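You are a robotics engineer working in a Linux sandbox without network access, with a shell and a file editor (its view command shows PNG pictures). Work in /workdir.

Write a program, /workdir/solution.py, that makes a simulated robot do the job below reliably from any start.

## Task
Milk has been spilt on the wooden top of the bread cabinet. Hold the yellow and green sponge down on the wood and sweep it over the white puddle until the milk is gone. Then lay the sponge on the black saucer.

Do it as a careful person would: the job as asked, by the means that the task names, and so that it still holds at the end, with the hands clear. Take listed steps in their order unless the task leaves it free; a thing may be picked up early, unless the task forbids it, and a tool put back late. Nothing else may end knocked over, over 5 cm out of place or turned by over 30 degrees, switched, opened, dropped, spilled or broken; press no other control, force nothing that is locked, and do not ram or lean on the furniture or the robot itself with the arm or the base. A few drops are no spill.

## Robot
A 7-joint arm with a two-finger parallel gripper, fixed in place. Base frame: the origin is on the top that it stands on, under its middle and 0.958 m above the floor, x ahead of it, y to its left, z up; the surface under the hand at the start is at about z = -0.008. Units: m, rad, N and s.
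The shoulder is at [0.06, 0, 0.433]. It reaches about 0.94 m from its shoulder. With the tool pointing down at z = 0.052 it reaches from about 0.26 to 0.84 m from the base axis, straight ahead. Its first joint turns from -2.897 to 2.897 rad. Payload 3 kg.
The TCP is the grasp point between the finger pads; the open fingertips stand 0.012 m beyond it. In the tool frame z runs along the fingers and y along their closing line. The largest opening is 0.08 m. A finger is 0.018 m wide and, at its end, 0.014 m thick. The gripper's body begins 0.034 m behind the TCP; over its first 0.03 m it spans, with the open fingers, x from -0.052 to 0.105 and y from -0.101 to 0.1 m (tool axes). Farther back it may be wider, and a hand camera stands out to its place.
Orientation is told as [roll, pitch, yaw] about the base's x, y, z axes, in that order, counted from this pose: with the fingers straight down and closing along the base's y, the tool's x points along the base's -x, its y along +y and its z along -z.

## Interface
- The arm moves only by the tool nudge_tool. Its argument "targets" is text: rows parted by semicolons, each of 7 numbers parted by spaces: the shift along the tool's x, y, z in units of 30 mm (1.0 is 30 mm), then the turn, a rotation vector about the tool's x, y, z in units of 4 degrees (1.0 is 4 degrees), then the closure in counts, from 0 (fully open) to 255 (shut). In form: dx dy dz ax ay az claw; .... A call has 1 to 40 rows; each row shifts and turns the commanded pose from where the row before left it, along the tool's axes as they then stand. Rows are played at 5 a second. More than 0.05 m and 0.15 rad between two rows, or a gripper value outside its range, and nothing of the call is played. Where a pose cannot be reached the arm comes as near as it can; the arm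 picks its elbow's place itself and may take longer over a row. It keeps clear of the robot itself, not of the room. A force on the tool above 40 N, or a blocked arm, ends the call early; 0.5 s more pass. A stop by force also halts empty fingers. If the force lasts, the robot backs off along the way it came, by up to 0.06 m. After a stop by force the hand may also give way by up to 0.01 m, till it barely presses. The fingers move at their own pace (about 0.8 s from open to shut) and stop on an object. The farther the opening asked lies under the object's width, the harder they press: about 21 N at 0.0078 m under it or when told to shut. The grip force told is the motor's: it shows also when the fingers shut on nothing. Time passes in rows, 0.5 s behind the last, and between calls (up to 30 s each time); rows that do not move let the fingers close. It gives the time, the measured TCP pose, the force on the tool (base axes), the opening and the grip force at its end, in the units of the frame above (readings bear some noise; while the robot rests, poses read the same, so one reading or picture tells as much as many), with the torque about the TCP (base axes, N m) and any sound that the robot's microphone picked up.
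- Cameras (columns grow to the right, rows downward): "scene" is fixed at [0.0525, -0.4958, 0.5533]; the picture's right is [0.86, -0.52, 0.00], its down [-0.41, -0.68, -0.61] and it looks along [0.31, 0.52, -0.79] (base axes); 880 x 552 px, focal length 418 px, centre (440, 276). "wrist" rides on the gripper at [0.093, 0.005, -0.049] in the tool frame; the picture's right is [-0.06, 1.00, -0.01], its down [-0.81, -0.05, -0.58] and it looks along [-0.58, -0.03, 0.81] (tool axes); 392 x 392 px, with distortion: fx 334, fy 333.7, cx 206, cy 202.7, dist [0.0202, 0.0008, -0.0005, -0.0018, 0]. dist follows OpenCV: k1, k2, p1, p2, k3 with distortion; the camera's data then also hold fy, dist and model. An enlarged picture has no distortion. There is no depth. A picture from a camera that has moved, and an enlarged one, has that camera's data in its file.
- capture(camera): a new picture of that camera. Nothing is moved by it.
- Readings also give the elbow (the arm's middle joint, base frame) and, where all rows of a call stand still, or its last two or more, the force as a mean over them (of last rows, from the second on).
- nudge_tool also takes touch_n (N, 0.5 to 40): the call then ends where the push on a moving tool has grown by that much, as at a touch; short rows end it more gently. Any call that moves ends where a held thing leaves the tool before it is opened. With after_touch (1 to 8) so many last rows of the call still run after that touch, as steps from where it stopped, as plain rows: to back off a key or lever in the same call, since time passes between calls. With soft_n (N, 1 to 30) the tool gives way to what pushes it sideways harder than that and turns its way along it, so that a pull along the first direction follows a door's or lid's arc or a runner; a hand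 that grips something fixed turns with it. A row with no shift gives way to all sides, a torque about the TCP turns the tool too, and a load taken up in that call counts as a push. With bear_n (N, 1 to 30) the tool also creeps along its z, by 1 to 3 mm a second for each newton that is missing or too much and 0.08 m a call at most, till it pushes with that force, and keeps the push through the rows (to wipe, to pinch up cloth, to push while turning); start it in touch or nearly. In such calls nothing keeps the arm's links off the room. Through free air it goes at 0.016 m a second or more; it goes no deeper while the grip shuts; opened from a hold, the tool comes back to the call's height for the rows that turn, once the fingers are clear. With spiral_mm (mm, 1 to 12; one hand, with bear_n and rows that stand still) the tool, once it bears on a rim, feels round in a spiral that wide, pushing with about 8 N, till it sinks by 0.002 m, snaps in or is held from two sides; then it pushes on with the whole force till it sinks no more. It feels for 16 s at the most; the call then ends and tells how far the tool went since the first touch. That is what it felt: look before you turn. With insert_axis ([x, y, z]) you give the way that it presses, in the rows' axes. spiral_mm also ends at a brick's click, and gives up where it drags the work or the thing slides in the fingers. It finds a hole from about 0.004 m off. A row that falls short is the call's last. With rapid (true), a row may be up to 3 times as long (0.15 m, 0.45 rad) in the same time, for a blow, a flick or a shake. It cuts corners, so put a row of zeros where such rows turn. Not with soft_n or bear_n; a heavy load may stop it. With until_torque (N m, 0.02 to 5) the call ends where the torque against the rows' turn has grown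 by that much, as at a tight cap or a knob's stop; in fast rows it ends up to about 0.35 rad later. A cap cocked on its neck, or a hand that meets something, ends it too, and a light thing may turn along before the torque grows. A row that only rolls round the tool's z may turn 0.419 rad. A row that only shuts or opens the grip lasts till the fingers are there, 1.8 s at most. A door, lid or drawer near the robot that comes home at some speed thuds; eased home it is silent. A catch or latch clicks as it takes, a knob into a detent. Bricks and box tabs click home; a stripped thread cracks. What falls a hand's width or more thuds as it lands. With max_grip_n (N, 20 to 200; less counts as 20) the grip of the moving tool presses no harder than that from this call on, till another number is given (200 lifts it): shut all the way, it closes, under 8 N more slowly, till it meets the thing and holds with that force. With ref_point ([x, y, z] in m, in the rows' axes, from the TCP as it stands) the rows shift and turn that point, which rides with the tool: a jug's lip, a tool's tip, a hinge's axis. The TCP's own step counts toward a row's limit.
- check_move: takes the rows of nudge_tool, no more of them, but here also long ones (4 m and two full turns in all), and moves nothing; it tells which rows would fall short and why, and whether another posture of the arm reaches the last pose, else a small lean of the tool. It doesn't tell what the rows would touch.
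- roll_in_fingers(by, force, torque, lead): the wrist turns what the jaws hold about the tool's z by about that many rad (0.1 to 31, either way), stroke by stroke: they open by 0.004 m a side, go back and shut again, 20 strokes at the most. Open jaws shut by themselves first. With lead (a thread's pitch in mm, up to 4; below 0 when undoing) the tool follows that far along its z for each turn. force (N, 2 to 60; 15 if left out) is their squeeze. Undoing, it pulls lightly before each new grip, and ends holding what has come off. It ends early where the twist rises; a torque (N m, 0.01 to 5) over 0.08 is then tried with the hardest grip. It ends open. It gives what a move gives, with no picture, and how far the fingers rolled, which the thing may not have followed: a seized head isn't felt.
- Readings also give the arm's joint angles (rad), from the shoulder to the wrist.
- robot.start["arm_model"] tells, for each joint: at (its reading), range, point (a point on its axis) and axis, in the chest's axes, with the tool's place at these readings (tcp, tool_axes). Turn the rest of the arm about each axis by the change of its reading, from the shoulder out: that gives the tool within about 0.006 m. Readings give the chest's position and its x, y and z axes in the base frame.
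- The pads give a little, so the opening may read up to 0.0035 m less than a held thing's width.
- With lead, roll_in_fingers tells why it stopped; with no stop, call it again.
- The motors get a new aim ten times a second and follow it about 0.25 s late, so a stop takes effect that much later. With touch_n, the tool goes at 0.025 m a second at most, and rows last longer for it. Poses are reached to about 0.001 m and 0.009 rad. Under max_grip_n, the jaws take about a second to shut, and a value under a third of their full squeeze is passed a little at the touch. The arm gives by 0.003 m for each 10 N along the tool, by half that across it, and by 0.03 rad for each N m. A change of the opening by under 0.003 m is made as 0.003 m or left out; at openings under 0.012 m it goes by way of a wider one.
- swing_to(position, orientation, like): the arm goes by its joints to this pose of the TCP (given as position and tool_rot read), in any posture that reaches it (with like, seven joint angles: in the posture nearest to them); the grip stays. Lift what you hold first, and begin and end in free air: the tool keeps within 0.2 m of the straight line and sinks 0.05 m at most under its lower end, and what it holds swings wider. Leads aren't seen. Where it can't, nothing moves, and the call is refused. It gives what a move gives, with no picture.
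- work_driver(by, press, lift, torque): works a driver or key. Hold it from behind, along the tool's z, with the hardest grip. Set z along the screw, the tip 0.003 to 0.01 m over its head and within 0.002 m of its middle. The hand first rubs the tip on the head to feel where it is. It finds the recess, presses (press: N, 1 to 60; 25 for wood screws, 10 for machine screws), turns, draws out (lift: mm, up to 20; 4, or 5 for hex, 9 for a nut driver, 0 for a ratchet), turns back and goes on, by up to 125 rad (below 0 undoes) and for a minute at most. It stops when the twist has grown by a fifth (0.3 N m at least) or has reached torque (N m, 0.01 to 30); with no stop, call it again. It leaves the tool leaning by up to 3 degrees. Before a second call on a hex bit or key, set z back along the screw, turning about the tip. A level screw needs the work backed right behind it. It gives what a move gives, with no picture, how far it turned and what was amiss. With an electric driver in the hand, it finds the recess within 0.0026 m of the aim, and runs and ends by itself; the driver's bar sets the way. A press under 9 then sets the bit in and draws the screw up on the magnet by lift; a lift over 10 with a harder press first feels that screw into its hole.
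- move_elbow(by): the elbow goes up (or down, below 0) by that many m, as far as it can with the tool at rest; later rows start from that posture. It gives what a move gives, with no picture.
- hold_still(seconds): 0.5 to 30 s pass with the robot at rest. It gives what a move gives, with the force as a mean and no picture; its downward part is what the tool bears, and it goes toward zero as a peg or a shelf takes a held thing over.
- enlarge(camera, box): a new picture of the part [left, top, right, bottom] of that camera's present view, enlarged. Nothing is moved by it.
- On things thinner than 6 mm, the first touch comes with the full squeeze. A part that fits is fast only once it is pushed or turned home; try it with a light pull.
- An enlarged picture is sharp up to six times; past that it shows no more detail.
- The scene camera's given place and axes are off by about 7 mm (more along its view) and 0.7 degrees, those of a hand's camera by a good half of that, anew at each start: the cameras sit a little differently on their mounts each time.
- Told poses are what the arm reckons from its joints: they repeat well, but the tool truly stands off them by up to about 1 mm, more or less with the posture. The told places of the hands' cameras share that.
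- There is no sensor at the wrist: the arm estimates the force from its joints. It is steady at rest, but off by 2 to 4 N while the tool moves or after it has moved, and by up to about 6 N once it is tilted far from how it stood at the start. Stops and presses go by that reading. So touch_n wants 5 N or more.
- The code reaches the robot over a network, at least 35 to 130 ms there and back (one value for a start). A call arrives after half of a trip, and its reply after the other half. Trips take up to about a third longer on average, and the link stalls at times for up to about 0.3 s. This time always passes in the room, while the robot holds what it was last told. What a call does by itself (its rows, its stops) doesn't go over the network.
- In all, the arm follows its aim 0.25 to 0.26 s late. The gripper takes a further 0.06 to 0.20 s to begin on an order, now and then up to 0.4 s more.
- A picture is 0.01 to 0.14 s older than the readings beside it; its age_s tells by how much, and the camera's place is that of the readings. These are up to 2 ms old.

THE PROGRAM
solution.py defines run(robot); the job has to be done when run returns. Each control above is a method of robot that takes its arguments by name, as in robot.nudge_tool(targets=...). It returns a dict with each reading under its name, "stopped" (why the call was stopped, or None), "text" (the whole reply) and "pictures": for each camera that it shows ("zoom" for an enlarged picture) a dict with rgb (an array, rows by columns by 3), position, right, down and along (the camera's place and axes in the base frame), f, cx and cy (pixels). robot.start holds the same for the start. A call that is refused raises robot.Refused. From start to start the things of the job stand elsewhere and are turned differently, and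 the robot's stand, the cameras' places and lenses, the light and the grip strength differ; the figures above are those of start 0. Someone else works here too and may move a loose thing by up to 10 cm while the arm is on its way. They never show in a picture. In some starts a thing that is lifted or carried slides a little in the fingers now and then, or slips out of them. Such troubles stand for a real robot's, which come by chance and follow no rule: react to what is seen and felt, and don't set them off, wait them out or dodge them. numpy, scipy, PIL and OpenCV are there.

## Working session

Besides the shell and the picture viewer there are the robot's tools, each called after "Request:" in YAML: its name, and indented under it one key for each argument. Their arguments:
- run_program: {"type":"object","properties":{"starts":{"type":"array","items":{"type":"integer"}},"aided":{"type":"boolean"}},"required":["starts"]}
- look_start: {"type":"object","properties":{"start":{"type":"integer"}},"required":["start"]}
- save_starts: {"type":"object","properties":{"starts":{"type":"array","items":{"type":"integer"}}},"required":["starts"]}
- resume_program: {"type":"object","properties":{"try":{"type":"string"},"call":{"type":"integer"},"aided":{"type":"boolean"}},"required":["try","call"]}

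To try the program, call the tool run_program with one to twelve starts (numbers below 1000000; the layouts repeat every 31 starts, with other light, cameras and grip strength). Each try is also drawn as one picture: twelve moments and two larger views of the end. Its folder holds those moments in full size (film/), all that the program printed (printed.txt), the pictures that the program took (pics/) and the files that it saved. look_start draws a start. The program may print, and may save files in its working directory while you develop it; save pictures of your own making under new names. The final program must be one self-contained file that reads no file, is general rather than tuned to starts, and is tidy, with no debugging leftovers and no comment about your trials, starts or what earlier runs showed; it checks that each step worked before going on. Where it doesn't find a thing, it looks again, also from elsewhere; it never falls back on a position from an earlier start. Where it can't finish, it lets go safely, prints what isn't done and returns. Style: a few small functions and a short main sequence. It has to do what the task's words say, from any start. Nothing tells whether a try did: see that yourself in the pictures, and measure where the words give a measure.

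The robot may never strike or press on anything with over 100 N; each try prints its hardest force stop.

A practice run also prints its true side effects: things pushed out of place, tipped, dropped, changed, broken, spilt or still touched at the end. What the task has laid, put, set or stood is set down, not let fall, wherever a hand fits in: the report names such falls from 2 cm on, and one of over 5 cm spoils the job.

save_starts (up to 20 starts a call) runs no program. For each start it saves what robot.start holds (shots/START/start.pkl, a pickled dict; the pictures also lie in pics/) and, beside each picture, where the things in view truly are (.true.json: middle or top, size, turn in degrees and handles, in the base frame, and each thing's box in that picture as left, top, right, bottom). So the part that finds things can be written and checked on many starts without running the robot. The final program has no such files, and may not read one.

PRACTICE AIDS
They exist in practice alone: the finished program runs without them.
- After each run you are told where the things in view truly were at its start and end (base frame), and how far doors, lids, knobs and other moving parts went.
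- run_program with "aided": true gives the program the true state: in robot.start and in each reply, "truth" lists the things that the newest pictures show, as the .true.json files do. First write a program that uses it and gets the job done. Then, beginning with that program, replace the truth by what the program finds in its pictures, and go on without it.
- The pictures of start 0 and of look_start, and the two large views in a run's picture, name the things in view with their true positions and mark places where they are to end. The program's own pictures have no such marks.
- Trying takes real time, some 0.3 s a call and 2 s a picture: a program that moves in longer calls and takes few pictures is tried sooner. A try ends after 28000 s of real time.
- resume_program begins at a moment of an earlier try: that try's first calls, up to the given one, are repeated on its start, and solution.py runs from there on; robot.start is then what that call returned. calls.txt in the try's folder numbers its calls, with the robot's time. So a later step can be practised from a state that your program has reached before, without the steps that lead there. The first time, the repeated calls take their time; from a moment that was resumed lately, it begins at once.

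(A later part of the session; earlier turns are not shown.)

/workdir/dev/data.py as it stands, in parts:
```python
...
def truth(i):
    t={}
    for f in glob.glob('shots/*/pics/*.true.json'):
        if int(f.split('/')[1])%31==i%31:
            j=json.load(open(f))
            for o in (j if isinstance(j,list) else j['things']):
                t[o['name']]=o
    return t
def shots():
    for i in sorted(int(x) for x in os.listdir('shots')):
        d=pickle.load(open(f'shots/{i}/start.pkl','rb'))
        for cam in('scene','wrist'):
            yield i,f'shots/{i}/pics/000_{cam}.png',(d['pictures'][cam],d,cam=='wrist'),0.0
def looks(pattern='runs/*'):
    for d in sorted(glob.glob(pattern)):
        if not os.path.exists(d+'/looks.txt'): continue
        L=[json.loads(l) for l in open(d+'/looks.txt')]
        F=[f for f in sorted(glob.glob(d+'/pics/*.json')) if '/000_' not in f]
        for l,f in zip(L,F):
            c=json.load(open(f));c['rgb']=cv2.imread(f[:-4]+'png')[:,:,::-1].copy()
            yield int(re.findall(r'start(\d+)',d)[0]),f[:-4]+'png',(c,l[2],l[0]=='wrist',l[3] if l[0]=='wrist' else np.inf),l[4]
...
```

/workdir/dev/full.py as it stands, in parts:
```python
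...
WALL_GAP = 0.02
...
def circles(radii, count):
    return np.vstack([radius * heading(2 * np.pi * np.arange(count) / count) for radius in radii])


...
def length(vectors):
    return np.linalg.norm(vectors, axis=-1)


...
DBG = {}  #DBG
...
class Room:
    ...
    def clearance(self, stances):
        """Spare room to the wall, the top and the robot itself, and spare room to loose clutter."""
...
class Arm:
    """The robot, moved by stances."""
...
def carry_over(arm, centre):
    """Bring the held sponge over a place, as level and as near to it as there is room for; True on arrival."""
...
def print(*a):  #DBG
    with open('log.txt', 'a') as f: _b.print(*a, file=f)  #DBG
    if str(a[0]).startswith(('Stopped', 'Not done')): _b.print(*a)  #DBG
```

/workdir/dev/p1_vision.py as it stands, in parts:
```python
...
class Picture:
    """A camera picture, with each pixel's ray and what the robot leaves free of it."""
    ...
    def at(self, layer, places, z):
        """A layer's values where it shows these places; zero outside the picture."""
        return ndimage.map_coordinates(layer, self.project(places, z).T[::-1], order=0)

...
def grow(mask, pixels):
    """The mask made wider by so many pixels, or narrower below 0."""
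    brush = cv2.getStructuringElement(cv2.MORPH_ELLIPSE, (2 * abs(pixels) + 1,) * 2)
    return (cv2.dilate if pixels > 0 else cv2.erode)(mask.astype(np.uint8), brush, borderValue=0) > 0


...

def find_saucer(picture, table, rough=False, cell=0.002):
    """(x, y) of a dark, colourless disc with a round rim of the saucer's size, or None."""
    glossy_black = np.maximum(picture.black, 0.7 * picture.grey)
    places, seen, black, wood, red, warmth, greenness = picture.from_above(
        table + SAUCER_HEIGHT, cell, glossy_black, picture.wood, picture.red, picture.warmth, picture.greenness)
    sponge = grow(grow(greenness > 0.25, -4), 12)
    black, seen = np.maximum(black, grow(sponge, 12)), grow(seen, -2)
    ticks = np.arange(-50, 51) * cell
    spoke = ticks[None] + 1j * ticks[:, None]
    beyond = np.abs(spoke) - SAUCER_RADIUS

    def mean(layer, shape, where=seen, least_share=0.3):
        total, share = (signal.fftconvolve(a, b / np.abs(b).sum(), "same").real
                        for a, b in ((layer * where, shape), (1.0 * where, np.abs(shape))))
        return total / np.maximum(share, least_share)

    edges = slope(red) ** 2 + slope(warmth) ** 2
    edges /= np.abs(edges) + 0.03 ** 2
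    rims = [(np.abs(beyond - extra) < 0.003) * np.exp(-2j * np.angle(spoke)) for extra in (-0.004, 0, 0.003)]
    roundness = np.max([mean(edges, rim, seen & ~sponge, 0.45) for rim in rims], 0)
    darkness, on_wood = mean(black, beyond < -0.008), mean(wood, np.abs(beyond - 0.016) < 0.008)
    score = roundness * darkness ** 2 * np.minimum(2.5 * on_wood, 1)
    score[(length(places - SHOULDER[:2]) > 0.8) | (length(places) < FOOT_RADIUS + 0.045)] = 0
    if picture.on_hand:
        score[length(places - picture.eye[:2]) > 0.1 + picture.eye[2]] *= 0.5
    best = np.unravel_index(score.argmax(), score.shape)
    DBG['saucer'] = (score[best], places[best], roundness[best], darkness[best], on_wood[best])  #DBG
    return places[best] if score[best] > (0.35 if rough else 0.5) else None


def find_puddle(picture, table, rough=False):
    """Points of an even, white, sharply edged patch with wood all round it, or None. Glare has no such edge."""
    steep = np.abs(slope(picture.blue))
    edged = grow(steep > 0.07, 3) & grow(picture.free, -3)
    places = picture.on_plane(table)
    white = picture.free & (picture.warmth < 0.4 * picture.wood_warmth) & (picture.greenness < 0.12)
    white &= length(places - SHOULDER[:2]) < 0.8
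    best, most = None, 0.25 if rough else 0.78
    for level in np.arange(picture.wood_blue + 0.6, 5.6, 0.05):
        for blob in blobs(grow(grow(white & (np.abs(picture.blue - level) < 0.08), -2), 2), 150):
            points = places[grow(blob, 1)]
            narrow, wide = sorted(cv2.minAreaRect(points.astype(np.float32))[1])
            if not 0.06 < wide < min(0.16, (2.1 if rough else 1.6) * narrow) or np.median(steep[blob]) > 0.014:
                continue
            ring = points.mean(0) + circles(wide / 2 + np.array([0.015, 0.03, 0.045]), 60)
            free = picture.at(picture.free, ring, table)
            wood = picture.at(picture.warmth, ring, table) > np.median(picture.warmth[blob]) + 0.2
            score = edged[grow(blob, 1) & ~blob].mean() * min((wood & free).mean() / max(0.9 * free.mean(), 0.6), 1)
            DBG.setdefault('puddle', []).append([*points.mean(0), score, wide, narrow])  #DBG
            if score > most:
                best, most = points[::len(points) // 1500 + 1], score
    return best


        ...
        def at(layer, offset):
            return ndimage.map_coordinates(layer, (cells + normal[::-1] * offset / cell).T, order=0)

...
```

View /workdir/runs/017_start79/film.png

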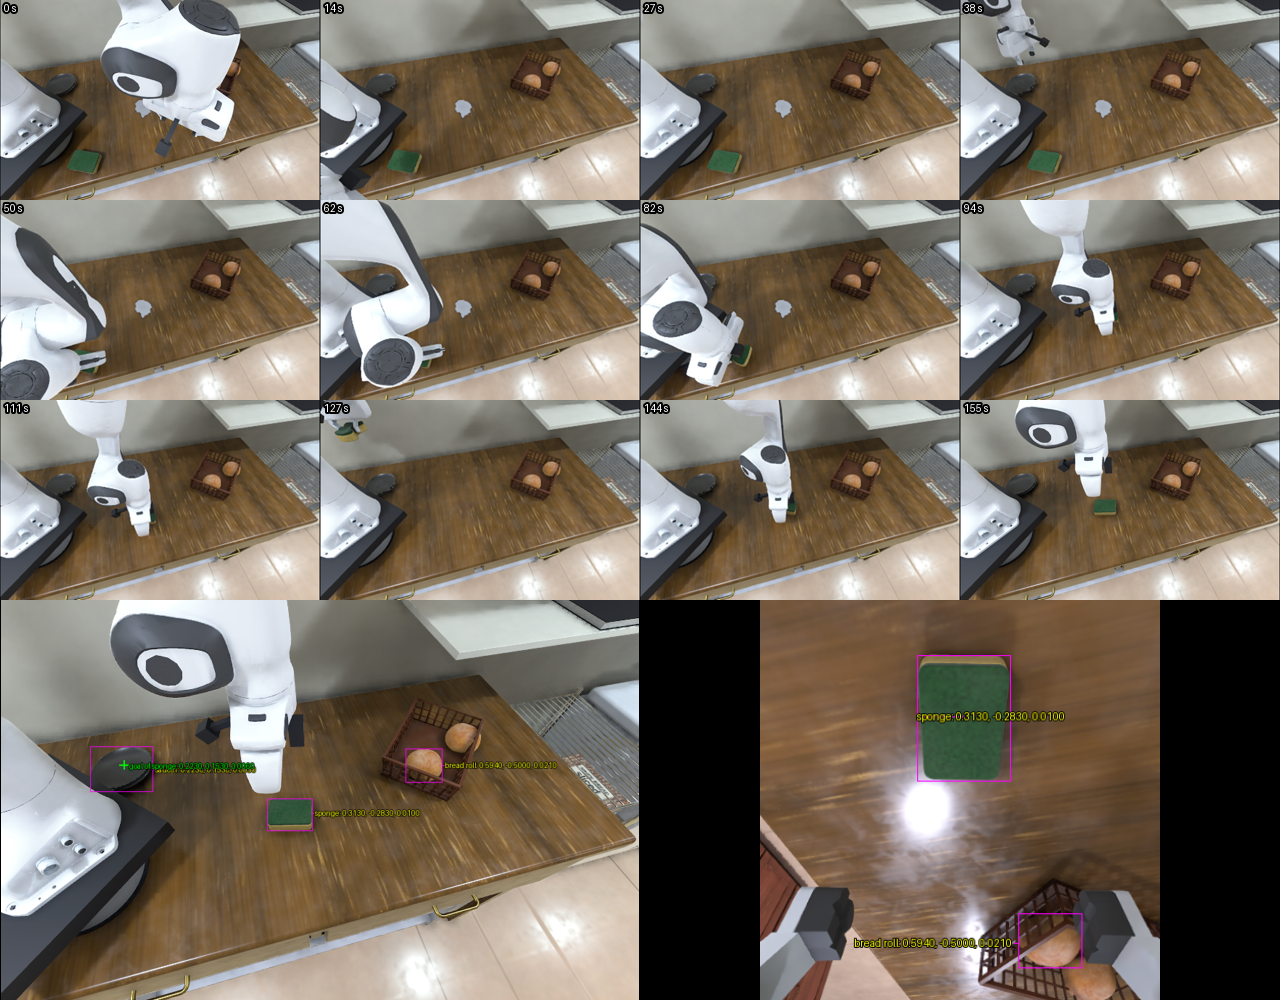

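```bash
cd /workdir && cat shots/79/pics/000_scene.true.json | head -60; ls shots/17 shots/48 shots/79; for s in 17 48 79 110; do python3 -c "
import json,sys
d=json.load(open('shots/$s/pics/000_scene.true.json'))
print($s, d if not isinstance(d,dict) else d)
" | cut -c1-900; done; cat dev/tp2.py
```

```text
{"time_s": 0.0, "things": [{"name": "sponge", "centre": [0.015, -0.216, 0.01], "corners": [[0.058, -0.248, -0.003], [0.028, -0.164, -0.003], [-0.028, -0.184, -0.003], [0.002, -0.269, 0.011]], "top_z": 0.026, "box": [184, 413, 280, 480]}, {"name": "saucer", "centre": [0.223, 0.153, 0.005], "size": [0.144, 0.144, 0.021], "yaw": -55.0, "tilt": 0, "foot_top_z": [-0.006, 0.015], "box": [123, 202, 209, 264]}, {"name": "bread roll", "centre": [0.594, -0.5, 0.021], "corners": [[0.605, -0.543, 0.016], [0.638, -0.488, 0.015], [0.582, -0.459, 0.01], [0.55, -0.514, 0.014]], "top_z": 0.052, "box": [599, 232, 608, 243]}]}shots/17:
pics
start.pkl

shots/48:
pics
start.pkl

shots/79:
pics
start.pkl
17 {'time_s': 0.0, 'things': [{'name': 'sponge', 'centre': [0.015, -0.216, 0.01], 'corners': [[0.058, -0.248, -0.003], [0.028, -0.164, -0.003], [-0.028, -0.184, -0.003], [0.002, -0.269, 0.011]], 'top_z': 0.026, 'box': [147, 308, 203, 375]}, {'name': 'saucer', 'centre': [0.223, 0.153, 0.005], 'size': [0.144, 0.144, 0.021], 'yaw': -55.0, 'tilt': 0, 'foot_top_z': [-0.006, 0.015], 'box': [309, 182, 376, 221]}]}
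48 {'time_s': 0.0, 'things': [{'name': 'sponge', 'centre': [0.015, -0.216, 0.01], 'corners': [[0.058, -0.248, -0.003], [0.028, -0.164, -0.003], [-0.028, -0.184, -0.003], [0.002, -0.269, 0.011]], 'top_z': 0.026, 'box': [500, 382, 546, 430]}, {'name': 'saucer', 'centre': [0.223, 0.153, 0.005], 'size': [0.144, 0.144, 0.021], 'yaw': -55.0, 'tilt': 0, 'foot_top_z': [-0.006, 0.015], 'box': [674, 378, 757, 428]}]}
79 {'time_s': 0.0, 'things': [{'name': 'sponge', 'centre': [0.015, -0.216, 0.01], 'corners': [[0.058, -0.248, -0.003], [0.028, -0.164, -0.003], [-0.028, -0.184, -0.003], [0.002, -0.269, 0.011]], 'top_z': 0.026, 'box': [184, 413, 280, 480]}, {'name': 'saucer', 'centre': [0.223, 0.153, 0.005], 'size': [0.144, 0.144, 0.021], 'yaw': -55.0, 'tilt': 0, 'foot_top_z': [-0.006, 0.015], 'box': [123, 202, 209, 264]}, {'name': 'bread roll', 'centre': [0.594, -0.5, 0.021], 'corners': [[0.605, -0.543, 0.016], [0.638, -0.488, 0.015], [0.582, -0.459, 0.01], [0.55, -0.514, 0.014]], 'top_z': 0.052, 'box': [599, 232, 608, 243]}]}
110 {'time_s': 0.0, 'things': [{'name': 'sponge', 'centre': [0.015, -0.216, 0.01], 'corners': [[0.058, -0.248, -0.003], [0.028, -0.164, -0.003], [-0.028, -0.184, -0.003], [0.002, -0.269, 0.011]], 'top_z': 0.026, 'box': [431, 289, 484, 353]}, {'name': 'saucer', 'centre': [0.223, 0.153, 0.005], 'size': [0.144, 0.144, 0.021], 'yaw': -55.0, 'tilt': 0, 'foot_top_z': [-0.006, 0.015], 'box': [546, 170, 609, 212]}, {'name': 'bread roll', 'centre': [0.594, -0.5, 0.021], 'corners': [[0.605, -0.543, 0.016], [0.638, -0.488, 0.015], [0.582, -0.459, 0.01], [0.55, -0.514, 0.014]], 'top_z': 0.052}, {'name': 'roll basket', 'centre': [0.654, -0.5, 0.029], 'size': [0.26, 0.19, 0.07], 'yaw': 0.0, 'tilt': 0, 'foot_top_z': [-0.006, 0.064]}]}
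exec(open('dev/data.py').read())
exec(open('dev/full.py').read().split('import builtins')[0])
W=pickle.load(open('dev/walls.pkl','rb'));rng=np.random.default_rng(1)
N=[0,0,0,0,0]
for i in range(20):
    d=pickle.load(open(f'shots/{i}/start.pkl','rb'));T=truth(i)
    class R: start=d
    arm=Arm(R);room=arm.room;n,dist=W[i]
    room.walls=[(1,n,n*dist,WALL_GAP)];room.puddle=PUD[i]+circles([0.04],12);room.table=T['saucer']['foot_top_z'][0]
    c=np.array(T['sponge']['corners'])[:,:2]; e=max([c[1]-c[0],c[2]-c[1]],key=np.linalg.norm)
    sp=np.r_[T['sponge']['centre'][:2],np.arctan2(e[1],e[0]),0.06];sa=np.array(T['saucer']['centre'][:2])
    def plate(p): return length(np.maximum(np.abs(p-PLATE.mean(0)[:2])-np.ptp(PLATE,axis=0)[:2]/2,0))
    got=[]
    def ap(o,c):
        got.append(len(room.ranked(o,c,1)))
    arm.approach=ap
    for a in rng.uniform(0,6.28)+np.arange(6)*1.047:
        p=sa+0.09*heading(a)
        if plate(p)>0.06 and p@n<dist-0.085 and length(p-PUD[i])>0.11:
            carry_over(arm,p);N[0]+=1
            if not got[-1]: N[1]+=1;print(i,'saucer',p,'plate %.3f wall %.3f'%(plate(p),dist-p@n),flush=True)
        p=sp[:2]+0.09*heading(a)
        if plate(p)>0.05 and p@n<dist-0.06 and length(p-sa)>0.125:
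            room.sponge=np.r_[p,sp[2:]];room.saucer=sa;N[2]+=1
            if not room.ranked(*grasps(room,room.sponge),1):
                N[3]+=1;got.append(0)
                try: drag_sponge(arm)
                except Unfinished: pass
                if not got[-1]: N[4]+=1;print(i,'sponge',p,'plate %.3f wall %.3f'%(plate(p),dist-p@n),flush=True)
print(N)
```

```bash
cd /workdir && cat dev/build.sh; cat > dev/t79.py <<'EOF'
exec(open('dev/data.py').read())
exec(open('dev/full.py').read().split('import builtins')[0])
np.set_printoptions(precision=3,suppress=True,linewidth=200)
W=pickle.load(open('dev/walls.pkl','rb'))
print(W[17])
for i in range(20):
  d=pickle.load(open(f'shots/{i}/start.pkl','rb'));T=truth(i)
  class R: start=d
  arm=Arm(R);room=arm.room;n,dist=W[i]
  room.table=T['saucer']['foot_top_z'][0]
  sa=np.array(T['saucer']['centre'][:2])
  out=[]
  for dd in (0,-0.01,-0.02):
    room.walls=[(1,n,n*(dist+dd),WALL_GAP)]
    def ap(o,c):
        f=room.clearance(o)[0].min(1); out.append(((f>0).sum(),round(f.max(),3),o[f.argmax(),0][3:]))
    arm.approach=ap
    carry_over(arm,sa)
  print(i,sa,'%.3f'%(dist-sa@n),out)
EOF
python3 dev/t79.py; grep -l . runs/*_start17/log.txt runs/*_start48/log.txt | while read f; do echo $f; grep "wall" $f | tail -1; grep -B8 -A3 "^over" $f | cut -c1-200 | tail -12; done
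```

```text
cd /workdir; (cat dev/p0_head.py; echo "DBG = {}  #DBG"; cat dev/p1_vision.py dev/p2_plan.py dev/p3_task.py; cat <<'F'
import builtins as _b  #DBG
def print(*a):  #DBG
    with open('log.txt', 'a') as f: _b.print(*a, file=f)  #DBG
    if str(a[0]).startswith(('Stopped', 'Not done')): _b.print(*a)  #DBG
F
) > dev/full.py
if [ "$1" = final ]; then grep -v '#DBG' dev/full.py > solution.py; else cp dev/full.py solution.py; fi
python3 -m py_compile solution.py
(array([0.723, 0.691]), 0.42544102101576464)
0 [ 0.265 -0.03 ] 0.205 [(np.int64(1686), np.float64(0.036), array([0.221, 0.56 ])), (np.int64(1458), np.float64(0.03), array([0.21, 0.56])), (np.int64(1207), np.float64(0.026), array([0.21, 0.56]))]
1 [0.361 0.172] 0.110 [(np.int64(935), np.float64(0.056), array([-0.564,  0.   ])), (np.int64(507), np.float64(0.049), array([-0.564,  0.   ])), (np.int64(243), np.float64(0.045), array([-0.543,  0.   ]))]
2 [0.304 0.137] 0.167 [(np.int64(2562), np.float64(0.051), array([0.066, 0.28 ])), (np.int64(2310), np.float64(0.046), array([0.039, 0.21 ])), (np.int64(2134), np.float64(0.04), array([0.004, 0.21 ]))]
3 [0.213 0.273] 0.288 [(np.int64(3511), np.float64(0.052), array([2.618, 0.07 ])), (np.int64(3511), np.float64(0.052), array([2.618, 0.07 ])), (np.int64(3511), np.float64(0.052), array([2.618, 0.07 ]))]
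4 [0.322 0.281] 0.184 [(np.int64(3927), np.float64(0.057), array([-0.819,  0.   ])), (np.int64(3885), np.float64(0.057), array([-0.819,  0.   ])), (np.int64(3738), np.float64(0.057), array([-0.559,  0.   ]))]
5 [0.225 0.492] 0.145 [(np.int64(3234), np.float64(0.057), array([-0.957,  0.   ])), (np.int64(2709), np.float64(0.055), array([-1.219,  0.   ])), (np.int64(2139), np.float64(0.045), array([-1.219,  0.   ]))]
6 [ 0.468 -0.13 ] 0.198 [(np.int64(3927), np.float64(0.057), array([0.57, 0.  ])), (np.int64(3927), np.float64(0.057), array([0.57, 0.  ])), (np.int64(3927), np.float64(0.057), array([0.57, 0.  ]))]
7 [0.502 0.344] 0.168 [(np.int64(3786), np.float64(0.057), array([-0.4,  0. ])), (np.int64(3600), np.float64(0.057), array([-0.115,  0.   ])), (np.int64(3232), np.float64(0.057), array([0.152, 0.   ]))]
8 [0.145 0.316] 0.163 [(np.int64(2531), np.float64(0.052), array([2.904, 0.   ])), (np.int64(2300), np.float64(0.049), array([2.927, 0.07 ])), (np.int64(2034), np.float64(0.044), array([2.927, 0.   ]))]
9 [ 0.637 -0.128] 0.163 [(np.int64(3822), np.float64(0.057), array([0.473, 0.   ])), (np.int64(3528), np.float64(0.057), array([0.473, 0.   ])), (np.int64(3192), np.float64(0.057), array([0.755, 0.   ]))]
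10 [0.334 0.21 ] 0.123 [(np.int64(1527), np.float64(0.057), array([0.177, 0.   ])), (np.int64(1023), np.float64(0.055), array([0.169, 0.07 ])), (np.int64(586), np.float64(0.052), array([0.138, 0.07 ]))]
11 [0.487 0.319] 0.101 [(np.int64(754), np.float64(0.057), array([0.954, 0.   ])), (np.int64(352), np.float64(0.048), array([0.954, 0.   ])), (np.int64(151), np.float64(0.038), array([0.954, 0.   ]))]
12 [0.44  0.009] 0.136 [(np.int64(2644), np.float64(0.057), array([0.253, 0.   ])), (np.int64(2174), np.float64(0.057), array([0.499, 0.   ])), (np.int64(1556), np.float64(0.057), array([0.746, 0.   ]))]
13 [0.328 0.222] 0.177 [(np.int64(3873), np.float64(0.057), array([-0.416,  0.   ])), (np.int64(3789), np.float64(0.057), array([-0.416,  0.   ])), (np.int64(3559), np.float64(0.057), array([-0.145,  0.   ]))]
14 [0.403 0.391] 0.101 [(np.int64(741), np.float64(0.057), array([0.741, 0.   ])), (np.int64(356), np.float64(0.054), array([0.741, 0.   ])), (np.int64(159), np.float64(0.044), array([0.741, 0.   ]))]
15 [0.429 0.351] 0.105 [(np.int64(944), np.float64(0.057), array([0.811, 0.   ])), (np.int64(471), np.float64(0.054), array([0.834, 0.   ])), (np.int64(207), np.float64(0.044), array([0.834, 0.   ]))]
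16 [ 0.304 -0.111] 0.117 [(np.int64(801), np.float64(0.027), array([0.48, 0.21])), (np.int64(405), np.float64(0.017), array([0.455, 0.21 ])), (np.int64(145), np.float64(0.015), array([0.484, 0.21 ]))]
17 [0.223 0.153] 0.158 [(np.int64(358), np.float64(0.016), array([2.101, 0.42 ])), (np.int64(266), np.float64(0.012), array([2.336, 0.42 ])), (np.int64(120), np.float64(0.004), array([2.128, 0.42 ]))]
18 [0.392 0.332] 0.130 [(np.int64(2403), np.float64(0.057), array([0.547, 0.   ])), (np.int64(1828), np.float64(0.057), array([0.802, 0.   ])), (np.int64(1207), np.float64(0.057), array([0.802, 0.   ]))]
19 [ 0.263 -0.332] 0.165 [(np.int64(3843), np.float64(0.057), array([1.266, 0.   ])), (np.int64(3591), np.float64(0.057), array([1.266, 0.   ])), (np.int64(3213), np.float64(0.057), array([1.264, 0.   ]))]
runs/010_start17/log.txt
   wall [0.733 0.681] 0.4384544722159836 2
  t130 23 {} [ 0.829  0.269  0.192 -0.046  0.234] F [-1.1, 1.1, -0.5] g 0.0365 8.0 q [ 0.1 -0.2  0.8  3.   0.3  0.5 -0.2]  []
   wall [0.733 0.681] 0.4384544722159836 2
locate saucer [0.216 0.156] -> [0.224 0.158] [0.523 0.224 0.158 0.591 0.941 0.919]
   route [ 0.829  0.269  0.192 -0.046  0.234] [0.733 0.236 0.057 2.409 0.07 ] firm 0.012 0.011 0.011 loose 0.068 True
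   straighten t132 [ 0.829 -0.128  0.     2.976  0.     0.528  0.046] [0.799, -0.129, 0.033, 2.978, 0.012, 0.527, 0.035] None
  t136 12 {} [0.873 0.234 0.154 0.757 0.369] F [-1.1, 2.5, -2.8] g 0.0365 7.8 q [ 0.8  0.   0.   3.   0.   0.5 -0.8]  []
  t138 11 {} [0.841 0.263 0.098 1.536 0.157] F [-0.1, 1.4, -0.8] g 0.0365 7.7 q [ 0.8  0.3 -0.   3.  -0.2  0.  -1.4]  []
  t141 12 {} [0.733 0.237 0.057 2.409 0.076] F [0.0, 0.5, -3.1] g 0.0365 8.1 q [ 0.9  0.6 -0.3  3.  -0.5 -0.3 -2. ]  []
over None 0.04164821339249185 True
  t145 16 {'touch_n': 5} [0.734 0.236 0.026 2.408 0.076] F [0.7, 1.3, 0.4] g 0.0369 8.4 q [ 0.9  0.7 -0.3  2.9 -0.5 -0.4 -2. ] stopped in row 13: the force on the tool changed by as much  []
  gap 0.08 0.0794 0.0 [0.1, 1.3, -1.3]
  t148 3 {} [0.731 0.236 0.065 2.41  0.075] F [0.1, 2.0, -2.2] g 0.0794 0.0 q [ 1.   0.6 -0.3  3.  -0.5 -0.3 -2. ]  []
runs/014_start48/log.txt
   wall [0.723 0.691] 0.42544102101576464 1
   route [0.804 0.255 0.153 2.4   0.284] [0.488 0.27  0.391 2.616 0.067] firm 0.010 0.009 0.029 loose 1.000 True
  t128 12 {} [0.493 0.27  0.392 2.608 0.066] F [0.4, 0.5, 0.1] g 0.036 8.5 q [ 0.6 -0.9 -0.1  2.9 -0.1  1.2 -2.5]  []
   wall [0.723 0.691] 0.42544102101576464 1
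locate saucer [0.232 0.152] -> [0.228 0.148] [0.774 0.228 0.148 0.862 0.948 0.925]
   route [0.493 0.27  0.392 2.608 0.066] [0.69  0.233 0.114 2.452 0.35 ] firm 0.029 0.018 0.018 loose 1.000 True
  t132 11 {} [0.104 0.311 0.274 3.238 0.079] F [-1.4, -0.3, 1.8] g 0.036 8.2 q [ 0.5 -0.4 -0.5  2.9 -0.3  0.7 -3. ]  []
   straighten t133 [ 0.104 -0.399  0.     2.935  0.     0.685 -3.238] [0.129, -0.401, -0.03, 2.936, -0.019, 0.686, -3.224] None
  t136 13 {} [0.688 0.233 0.114 2.457 0.355] F [0.9, -1.2, 0.8] g 0.036 8.2 q [ 0.5  0.2  0.2  2.9 -0.2  0.3 -2.3]  []
over None 0.19600585291057515
moved
  t138 4 {} [0.688 0.232 0.054 2.454 0.351] F [-0.2, -0.3, 2.5] g 0.036 8.7 q [ 0.6  0.5  0.   2.9 -0.3  0.1 -2.3]  []
  t142 23 {'touch_n': 5} [0.69  0.232 0.028 2.449 0.345] F [-3.5, 0.2, 3.0] g 0.036 8.7 q [ 0.6  0.6 -0.   2.8 -0.3  0.1 -2.2] stopped in row 17: the force on the tool changed by as much  []
```

```bash
cd /workdir && python3 - <<'EOF'
import glob,re,collections
R=collections.defaultdict(list)
for f in sorted(glob.glob('runs/0*/log.txt')):
    m=re.search(r'(\d+)_start(\d+)',f); run,s=int(m[1]),int(m[2])
    if run<8: continue
    w=[l for l in open(f) if l.startswith('   wall')]
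    if w:
        a=re.findall(r'[-\d.e]+',w[-1]); b=re.findall(r'[-\d.e]+',w[0])
        R[s%31].append('%d:%.3f>%.3f(%s)'%(s,float(b[2]),float(a[2]),a[3]))
    else: R[s%31].append('%d:none'%s)
for k in sorted(R): print(k,' '.join(R[k]))
EOF
python3 dev/sheet.py 2 4 runs/017_start79/pics/{004,026,032,091}_wrist.png runs/017_start79/pics/000_scene.png runs/017_start79/pics/000_wrist.png runs/017_start79/pics/007_wrist.png runs/017_start79/pics/019_wrist.png; cat dev/sheet.py
```

```text
0 31:0.433>0.448(4) 62:0.465>0.465(1)
1 1:0.480>0.483(4) 32:0.478>0.480(4) 63:0.479>0.488(4)
2 2:0.480>0.480(10) 33:0.489>0.489(4) 64:0.483>0.483(5) 95:0.487>0.487(6)
3 3:0.293>0.293(1) 34:0.322>0.322(2)
4 4:0.469>0.469(2) 35:0.463>0.457(5) 4:0.469>0.469(2)
5 5:0.288>0.288(1) 36:0.308>0.366(2) 36:0.308>0.304(2)
6 6:0.474>0.474(4) 37:0.469>0.461(3) 68:0.432>0.448(3) 68:0.433>0.448(3) 68:0.433>0.448(3)
7 7:0.457>0.457(2) 38:0.459>0.459(2) 69:0.440>0.457(2) 69:0.440>0.456(2) 69:0.440>0.457(12)
8 8:0.436>0.475(2) 39:0.443>0.481(5) 39:0.443>0.476(3) 70:0.500>0.490(3)
9 9:0.461>0.470(3) 40:0.467>0.479(4) 71:0.475>0.476(3) 71:0.475>0.474(4)
10 10:0.499>0.494(3) 41:0.471>0.501(3) 72:0.496>0.498(3) 72:0.496>0.496(5)
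11 11:0.464>0.479(3) 42:0.432>0.476(5) 73:0.459>0.459(2) 73:0.459>0.461(3) 73:0.459>0.461(3)
12 12:0.434>0.455(3) 43:0.467>0.465(4)
13 13:0.437>0.480(3) 44:0.459>0.459(1) 75:0.425>0.425(1) 75:0.425>0.425(1) 75:0.425>0.425(1)
14 14:0.493>0.482(6) 45:0.477>0.495(4) 76:0.459>0.486(3) 76:0.459>0.489(3)
15 15:0.470>0.480(4) 46:0.469>0.472(4) 77:0.462>0.481(4) 77:0.462>0.481(16) 77:0.462>0.481(9)
16 47:0.392>0.412(4)
17 17:0.438>0.438(2) 48:0.425>0.425(1) 79:0.397>0.399(2)
18 18:0.430>0.463(3) 49:0.474>0.485(4) 80:0.388>0.467(3)
19 19:0.398>0.405(3) 50:0.398>0.409(2)
import sys,glob,cv2,numpy as np,os
# usage: sheet.py height width files...
h=int(sys.argv[1]);W=int(sys.argv[2]);rows=[[]];w=0
for f in sys.argv[3:]:
    im=cv2.imread(f); im=cv2.resize(im,(int(im.shape[1]*h/im.shape[0]),h),interpolation=cv2.INTER_AREA)
    parts=f.split('/'); lab=(parts[1].split('start')[-1]+':' if parts[0]=='runs' else '')+os.path.basename(f)[:-4]
    cv2.putText(im,lab,(3,14),0,0.45,(0,0,255),1)
    if w+im.shape[1]>W: rows.append([]);w=0
    rows[-1].append(im);w+=im.shape[1]
rows=[np.hstack(r) for r in rows];W=max(r.shape[1] for r in rows)
cv2.imwrite('dev/t.png',np.vstack([np.pad(r,((0,0),(0,W-r.shape[1]),(0,0))) for r in rows]))
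```

```bash
cd /workdir && python3 dev/sheet.py 330 1400 runs/017_start79/pics/{004,026,032,091}_wrist.png runs/017_start79/pics/000_scene.png runs/017_start79/pics/000_wrist.png runs/017_start79/pics/007_wrist.png
```

```text
(no output)
```

View /workdir/dev/t.png

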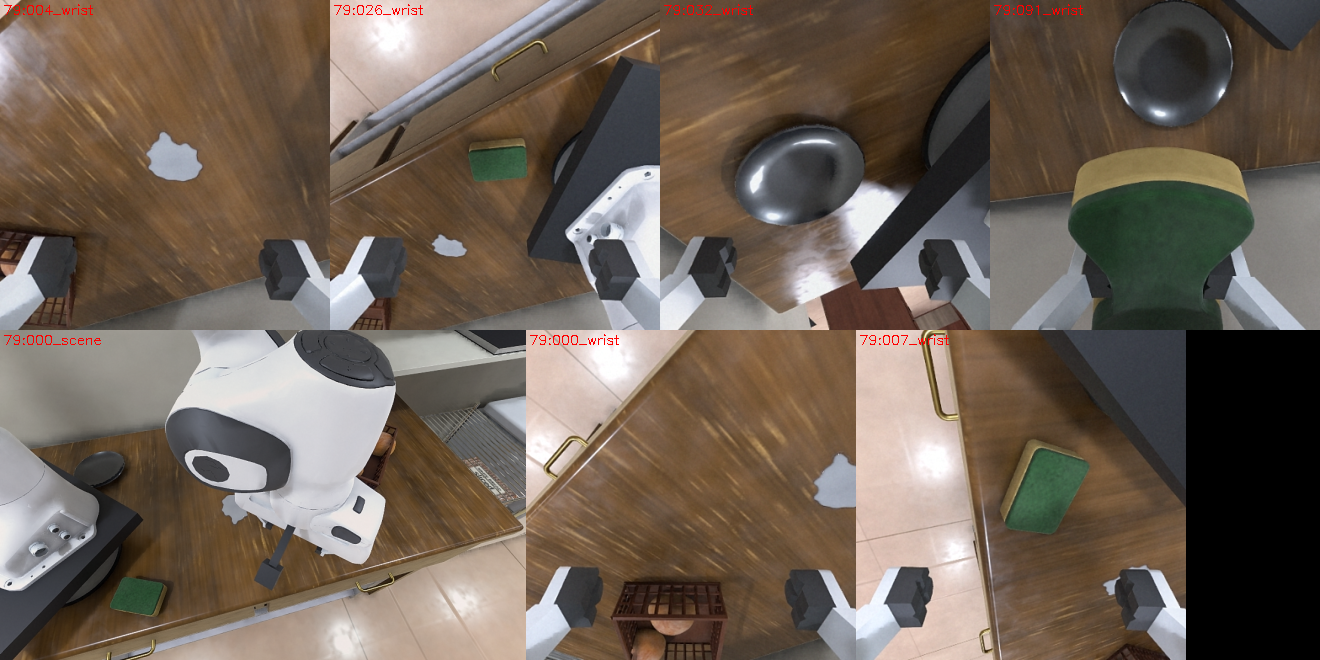

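```bash
cd /workdir && grep -n "spin" dev/p3_task.py; ls runs/017_start69/pics/*.png | xargs -n1 basename | tr '\n' ' '; grep -v "^  " runs/017_start69/log.txt | cut -c1-160; python3 dev/sheet.py 250 1500 $(ls runs/017_start69/pics/*wrist.png | tail -n +6 | head -18)
```

```text
201:    spin = options[:, 0, 3]
202:    costs = 0.2 * np.abs(spin) + 0.15 * np.abs(spin - arm.stance[3]) + np.abs(ways) @ [0, 10, 80]
000_scene.png 000_wrist.png 003_wrist.png 007_wrist.png 010_wrist.png 013_wrist.png 022_wrist.png 056_wrist.png 059_wrist.png 067_wrist.png 073_wrist.png 077_wrist.png 085_wrist.png 108_wrist.png 111_wrist.png 114_wrist.png 128_wrist.png 133_wrist.png 134_scene.png 137_wrist.png 138_scene.png 141_wrist.png 142_scene.png 146_wrist.png 147_scene.png 150_wrist.png 151_scene.png 154_wrist.png 155_scene.png 159_wrist.png 160_scene.png 164_wrist.png 165_scene.png 168_wrist.png 169_scene.png 173_wrist.png 174_wrist.png 175_wrist.png 178_wrist.png 179_wrist.png 180_wrist.png 184_wrist.png 185_scene.png 188_wrist.png 189_scene.png 193_wrist.png 194_scene.png 197_wrist.png 200_wrist.png 206_wrist.png 207_scene.png 211_wrist.png 212_scene.png 215_wrist.png 218_wrist.png 224_wrist.png 225_scene.png 228_wrist.png 229_scene.png 232_wrist.png 233_scene.png 236_wrist.png mode F
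locate puddle [0.502 0.145] -> [0.482 0.124] 
clutter 117 0.32071112128593005
locate saucer [0.512 0.36 ] -> [0.492 0.338] [0.88  0.492 0.338 0.883 0.999 1.   ]
locate sponge [0.319 0.04 ] -> [0.304 0.026 0.086 0.06 ] 
hover [0.304 0.025 0.085 0.06 ]
touch 0.0103 [-0.1, 0.1, -0.02]
overhang 0.0028465742731129326 -0.0013800925985582016
wipe [0.168 0.436 0.021 0.006 0.   ] [0.052 0.068]
slid
dropped [0.4822, 0.124, 0.1255]
locate sponge [0.482 0.124] -> None 
locate sponge [0.553 0.142] -> [0.551 0.147 0.012 0.032] 
topple [0.551 0.147 0.012 0.032]
locate sponge [0.551 0.102] -> [0.532 0.088 1.63  0.06 ] 
hover [0.537 0.087 1.627 0.06 ]
hover [0.537 0.087 1.628 0.06 ]
touch 0.0111 [0.11, 0.16, 0.0]
overhang 0.0061032380426818906 0.03141678403137441
wipe [ 0.169  0.424  0.02  -0.169  0.   ] [0.052 0.068]
doubtful 0
locate saucer [0.492 0.338] -> [0.496 0.344] [0.881 0.496 0.344 0.884 0.998 1.   ]
over [0.498 0.346] 0.8974096873571905
locate saucer [0.496 0.344] -> None [0.172 0.57  0.198 0.242 0.843 0.658]
locate saucer [0.496 0.344] -> None [0.274 0.628 0.39  0.383 0.848 0.398]
locate saucer [0.    0.516] -> None [0.366 0.    0.516 0.366 1.    0.426]
locate saucer [0.    0.516] -> None [0.37  0.016 0.518 0.37  1.    0.437]
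locate saucer [0.016 0.518] -> None [ 0.122 -0.188  0.488  0.19   1.     0.257]
locate saucer [0.016 0.518] -> None [ 0.126 -0.188  0.488  0.195  1.     0.258]
locate saucer [0.016 0.518] -> None [ 0.123 -0.186  0.488  0.188  1.     0.262]
locate saucer [0.016 0.518] -> None [ 0.128 -0.168  0.49   0.203  1.     0.253]
locate saucer [ 0.434 -0.576] -> None [ 0.238  0.552 -0.496  0.238  1.     0.41 ]
locate saucer [ 0.434 -0.576] -> None [ 0.035  0.606 -0.52   0.163  0.709  0.172]
locate saucer [ 0.154 -0.744] -> None [ 0.135  0.282 -0.66   0.281  0.709  0.381]
locate saucer [ 0.154 -0.744] -> None [ 0.162  0.288 -0.766  0.323  0.709  0.633]
Stopped: the saucer was not found.
Not done: laying the sponge on the saucer.
```

View /workdir/dev/t.png

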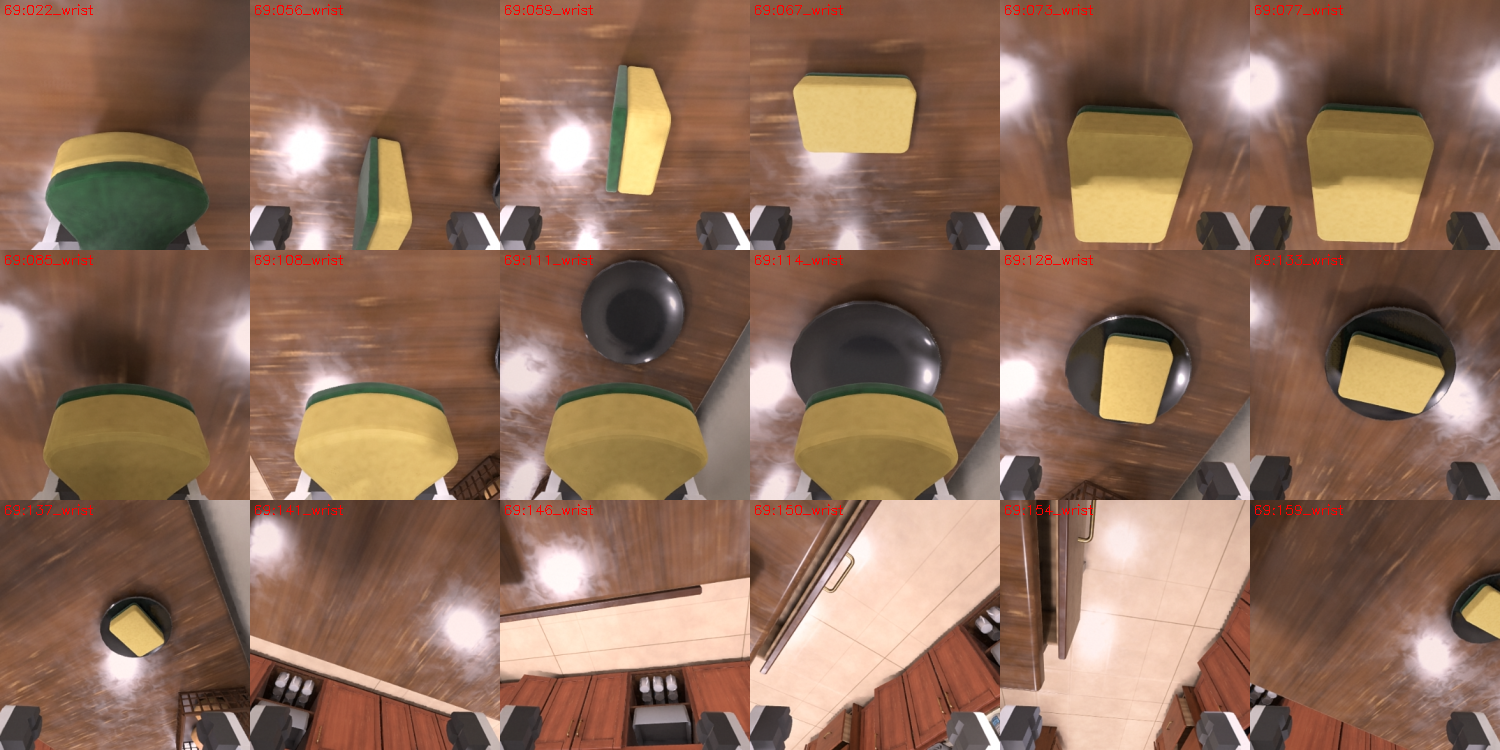

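```bash
cd /workdir && cat dev/data.py dev/tsa.py dev/ed.py; nproc
```

```text
import glob,json,re,cv2,numpy as np,sys,pickle,os
exec(open('dev/p0_head.py').read());DBG={};exec(open('dev/p1_vision.py').read())
np.set_printoptions(precision=3,suppress=True,linewidth=200)
PUD={}
for d in glob.glob('runs/*'):
    if not os.path.exists(d+'/log.txt') or int(d[5:8])<7: continue
    m=re.findall(r'locate puddle \[[^\]]*\] -> \[([^\]]*)\]',open(d+'/log.txt').read())
    if m and d!='runs/011_start39': PUD.setdefault(int(re.findall(r'start(\d+)',d)[0])%31,[]).append(np.array(m[-1].split(),float))
PUD={k:np.median(v,0) for k,v in PUD.items()}
def truth(i):
    t={}
    for f in glob.glob('shots/*/pics/*.true.json'):
        if int(f.split('/')[1])%31==i%31:
            j=json.load(open(f))
            for o in (j if isinstance(j,list) else j['things']):
                t[o['name']]=o
    return t
def shots():
    for i in sorted(int(x) for x in os.listdir('shots')):
        d=pickle.load(open(f'shots/{i}/start.pkl','rb'))
        for cam in('scene','wrist'):
            yield i,f'shots/{i}/pics/000_{cam}.png',(d['pictures'][cam],d,cam=='wrist'),0.0
def looks(pattern='runs/*'):
    for d in sorted(glob.glob(pattern)):
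        if not os.path.exists(d+'/looks.txt'): continue
        L=[json.loads(l) for l in open(d+'/looks.txt')]
        F=[f for f in sorted(glob.glob(d+'/pics/*.json')) if '/000_' not in f]
        for l,f in zip(L,F):
            c=json.load(open(f));c['rgb']=cv2.imread(f[:-4]+'png')[:,:,::-1].copy()
            yield int(re.findall(r'start(\d+)',d)[0]),f[:-4]+'png',(c,l[2],l[0]=='wrist',l[3] if l[0]=='wrist' else np.inf),l[4]
def old():
    for d in sorted(glob.glob('runs/00[78]*')+glob.glob('runs/010*')):
        for f in sorted(glob.glob(d+'/pics/*wrist.json'))[1:4]:
            i=int(d.split('start')[1]);s=pickle.load(open(f'shots/{i}/start.pkl','rb'));c0=s['pictures']['wrist']
            c=json.load(open(f));c['rgb']=cv2.imread(f[:-4]+'png')[:,:,::-1].copy()
            A=lambda c:np.array([c['right'],c['down'],c['along']]).T
            R=A(c)@A(c0).T;tcp,ax=tool_pose(s)
            r=dict(s,position=c['position']+R@(tcp-c0['position']),tool_rot=Rotation.from_matrix(R@ax@DOWN).as_euler('xyz'))
            yield i,f[:-4]+'png',(c,r,True),0.0
exec(open('dev/data.py').read())
TR={k:truth(k) for k in range(20)};S=[]
for i,f,a,table in itertools.chain(looks('runs/014*'),shots()):
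    if len(a)>3 and np.isfinite(a[3]):
        p=Picture(*a[:3]);o=find_overhang(p,a[1]);tcp,axes=tool_pose(a[1])
        if o is None: print('no face',f);continue
        e=p.axes@(tcp+axes@[0.053-o,0,GRIP_HEIGHT]-p.eye);a=(*a[:3],e[1]/e[2])
    p=Picture(*a);t=np.array(TR[i%31]['saucer']['centre'])
    vis=p.at(p.free,t[:2]+circles([0.072],40),0.015).mean()
    find_saucer(p,table);s,e=DBG['saucer'][0],length(DBG['saucer'][1]-t[:2])
    lim=0.045 if 'scene' in f else 0.025
    if 'runs' in f and vis>0.5: S.append((s,e))
    if (vis>0.45 and s<0.5) or (e>lim and s>0.3): print(f,'vis %.2f score %.2f err %.3f'%(vis,s,e),flush=True)
print(np.percentile(S,[0,10,50,90,100],axis=0))
def edit(path,*pairs):
    s=open(path).read()
    for a,b in pairs:
        if isinstance(a,tuple):
            i=s.index(a[0]);j=s.index(a[1],i+1) if a[1] else len(s);s=s[:i]+b+s[j:]
        else:
            assert s.count(a)==1,(s.count(a),a);s=s.replace(a,b)
    open(path,'w').write(s)
2
```

```bash
cd /workdir && cat > dev/tsa2.py <<'EOF'
exec(open('dev/data.py').read())
src=open('dev/p1_vision.py').read()
src=src[src.index('def find_saucer'):src.index('def find_puddle')]
src=src.replace("DBG['saucer'] =","DBG['map']=(score,places);DBG['saucer'] =")
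exec(src.replace('find_saucer','f_old'))
new=src.replace("picture.warmth, picture.greenness)","picture.warmth, (picture.greenness > 0.25) | (picture.lime > 0.3))").replace(
"sponge = grow(grow(greenness > 0.25, -4), 12)","sponge = grow(grow(greenness > 0.5, -5), 9)").replace("grow(sponge, 12)","grow(sponge, 2)")
exec(new.replace('find_saucer','f_new'))
TR={k:truth(k) for k in range(20)};S=[]
half=int(sys.argv[1])
for n,(i,f,a,table) in enumerate(itertools.chain(looks('runs/01[47]*'),shots())):
    if n%2!=half or len(a)>3 and np.isfinite(a[3]): continue
    p=Picture(*a);t=np.array(TR[i%31]['saucer']['centre'])
    if grow(p.lime>0.3,-3).sum()<50: continue
    vis=p.at(p.free,t[:2]+circles([0.072],40),0.015).mean()
    o=[]
    for F in (f_old,f_new):
        F(p,table);s,pl=DBG['map'];d=length(pl-t[:2])
        o+=[s[d<0.045].max(),s[d>0.045].max()]
    S.append((f,vis,*o))
pickle.dump(S,open(f'dev/sa{half}.pkl','wb'))
EOF
export OMP_NUM_THREADS=1; time (python3 dev/tsa2.py 0 & python3 dev/tsa2.py 1; wait); cat > dev/tsa3.py <<'EOF'
import pickle,numpy as np
np.set_printoptions(precision=2,suppress=True,linewidth=200)
S=sorted(pickle.load(open('dev/sa0.pkl','rb'))+pickle.load(open('dev/sa1.pkl','rb')))
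A=np.array([s[1:] for s in S]);print(len(A))
print('true',np.percentile(A[A[:,0]>0.6][:,[1,3]],[0,5,10,25,50,90],axis=0).T)
print('false',np.percentile(A[:,[2,4]],[50,90,95,99,100],axis=0).T)
for s,a in zip(S,A):
    if (a[0]>0.45 and (a[3]<0.55 or abs(a[1]-a[3])>0.12)) or a[4]>0.3: print(s[0],a)
EOF
python3 dev/tsa3.py
```

```text
246
true [[0.05 0.08 0.08 0.78 0.85 0.91]
 [0.36 0.68 0.76 0.81 0.85 0.91]]
false [[0.27 0.39 0.43 0.58 0.8 ]
 [0.24 0.36 0.41 0.58 0.8 ]]
runs/014_start36/pics/074_wrist.png [1.   0.89 0.15 0.64 0.15]
runs/014_start43/pics/035_wrist.png [0.   0.   0.53 0.   0.3 ]
runs/014_start43/pics/078_wrist.png [0.   0.   0.47 0.   0.33]
runs/014_start43/pics/083_wrist.png [0.   0.   0.36 0.   0.36]
runs/014_start43/pics/134_wrist.png [1.   0.9  0.34 0.78 0.28]
runs/014_start45/pics/071_wrist.png [1.   0.91 0.23 0.78 0.22]
runs/014_start47/pics/010_wrist.png [0.9  0.36 0.23 0.36 0.18]
runs/014_start48/pics/114_wrist.png [1.   0.57 0.12 0.91 0.24]
runs/014_start49/pics/077_wrist.png [1.   0.91 0.33 0.9  0.33]
runs/014_start63/pics/012_wrist.png [0.47 0.58 0.2  0.71 0.14]
runs/017_start64/pics/017_scene.png [1.   0.84 0.31 0.84 0.31]
runs/017_start68/pics/057_wrist.png [0.   0.   0.44 0.   0.41]
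runs/017_start69/pics/073_wrist.png [0.   0.   0.01 0.   0.33]
runs/017_start69/pics/077_wrist.png [0.   0.   0.01 0.   0.32]
runs/017_start69/pics/128_wrist.png [1.   0.08 0.17 0.81 0.17]
runs/017_start69/pics/133_wrist.png [1.   0.05 0.27 0.76 0.17]
runs/017_start69/pics/134_scene.png [1.   0.08 0.16 0.85 0.32]
runs/017_start69/pics/137_wrist.png [1.   0.1  0.31 0.84 0.31]
runs/017_start69/pics/138_scene.png [1.   0.08 0.17 0.86 0.27]
runs/017_start69/pics/142_scene.png [0.78 0.11 0.15 0.84 0.21]
runs/017_start69/pics/147_scene.png [0.5  0.08 0.24 0.64 0.24]
runs/017_start69/pics/159_wrist.png [0.57 0.17 0.15 0.92 0.17]
runs/017_start69/pics/160_scene.png [1.   0.08 0.28 0.85 0.29]
runs/017_start69/pics/164_wrist.png [0.8  0.08 0.25 0.61 0.44]
runs/017_start69/pics/165_scene.png [1.   0.08 0.18 0.85 0.3 ]
runs/017_start69/pics/168_wrist.png [0.62 0.09 0.26 0.45 0.27]
runs/017_start69/pics/169_scene.png [1.   0.07 0.15 0.86 0.3 ]
runs/017_start69/pics/185_scene.png [1.   0.07 0.15 0.85 0.34]
runs/017_start69/pics/189_scene.png [1.   0.07 0.16 0.85 0.3 ]
runs/017_start69/pics/194_scene.png [1.   0.08 0.24 0.86 0.3 ]
runs/017_start69/pics/215_wrist.png [0.   0.   0.38 0.   0.38]
runs/017_start69/pics/228_wrist.png [1.   0.05 0.24 0.77 0.24]
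runs/017_start69/pics/229_scene.png [1.   0.08 0.25 0.86 0.25]
runs/017_start69/pics/232_wrist.png [0.65 0.07 0.2  0.86 0.2 ]
runs/017_start69/pics/233_scene.png [1.   0.08 0.25 0.85 0.27]
runs/017_start70/pics/060_wrist.png [1.   0.88 0.16 0.7  0.12]
runs/017_start75/pics/003_wrist.png [0.25 0.22 0.42 0.22 0.32]
runs/017_start75/pics/014_wrist.png [0.   0.   0.35 0.   0.39]
runs/017_start75/pics/060_wrist.png [0.   0.   0.19 0.   0.31]
runs/017_start77/pics/081_wrist.png [1.   0.91 0.49 0.88 0.45]
runs/017_start77/pics/092_wrist.png [1.   0.91 0.56 0.88 0.39]
runs/017_start77/pics/099_wrist.png [0.65 0.45 0.12 0.4  0.06]
runs/017_start79/pics/027_scene.png [0.82 0.91 0.4  0.91 0.4 ]
runs/017_start95/pics/016_scene.png [1.   0.87 0.31 0.87 0.31]
runs/017_start95/pics/020_scene.png [1.   0.88 0.31 0.88 0.31]
shots/1/pics/000_scene.png [1.   0.84 0.31 0.84 0.31]
shots/10/pics/000_scene.png [1.   0.84 0.3  0.84 0.3 ]
shots/103/pics/000_scene.png [1.   0.83 0.36 0.83 0.36]
shots/105/pics/000_scene.png [1.   0.9  0.32 0.9  0.32]
shots/106/pics/000_scene.png [0.7  0.78 0.31 0.78 0.31]
shots/106/pics/000_wrist.png [0.   0.   0.31 0.   0.31]
shots/107/pics/000_scene.png [1.   0.88 0.52 0.88 0.52]
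shots/110/pics/000_scene.png [0.82 0.74 0.34 0.74 0.31]
shots/111/pics/000_scene.png [1.   0.84 0.66 0.84 0.66]
shots/13/pics/000_scene.png [1.   0.85 0.32 0.85 0.32]
shots/14/pics/000_scene.png [1.   0.89 0.39 0.89 0.39]
shots/19/pics/000_scene.png [1.   0.92 0.3  0.92 0.3 ]
shots/33/pics/000_scene.png [1.   0.86 0.33 0.86 0.33]
shots/34/pics/000_scene.png [1.   0.88 0.43 0.88 0.43]
shots/35/pics/000_scene.png [1.   0.8  0.39 0.8  0.39]
shots/36/pics/000_scene.png [1.   0.93 0.4  0.93 0.4 ]
shots/38/pics/000_scene.png [1.   0.78 0.58 0.78 0.58]
shots/46/pics/000_wrist.png [1.   0.42 0.36 0.42 0.36]
shots/48/pics/000_scene.png [1.   0.71 0.37 0.71 0.32]
shots/49/pics/000_wrist.png [1.   0.88 0.3  0.88 0.3 ]
shots/5/pics/000_scene.png [1.   0.87 0.34 0.87 0.34]
shots/62/pics/000_scene.png [1.   0.83 0.4  0.83 0.4 ]
shots/63/pics/000_scene.png [1.   0.82 0.43 0.82 0.43]
shots/65/pics/000_wrist.png [0.   0.   0.18 0.   0.5 ]
shots/7/pics/000_scene.png [1.   0.8  0.57 0.8  0.57]
shots/75/pics/000_scene.png [1.   0.82 0.42 0.82 0.42]
shots/8/pics/000_scene.png [0.75 0.81 0.36 0.81 0.36]
shots/80/pics/000_scene.png [1.   0.53 0.8  0.53 0.8 ]
shots/81/pics/000_scene.png [1.   0.89 0.36 0.89 0.36]
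shots/9/pics/000_wrist.png [0.42 0.33 0.39 0.33 0.39]
shots/94/pics/000_scene.png [0.88 0.8  0.32 0.8  0.31]
shots/95/pics/000_scene.png [0.7  0.84 0.36 0.84 0.36]
shots/96/pics/000_scene.png [1.   0.77 0.57 0.77 0.57]
shots/98/pics/000_scene.png [1.   0.85 0.31 0.85 0.31]
shots/99/pics/000_scene.png [0.42 0.91 0.35 0.91 0.35]
real	1m23.971s
user	2m9.749s
sys	0m8.112s
```

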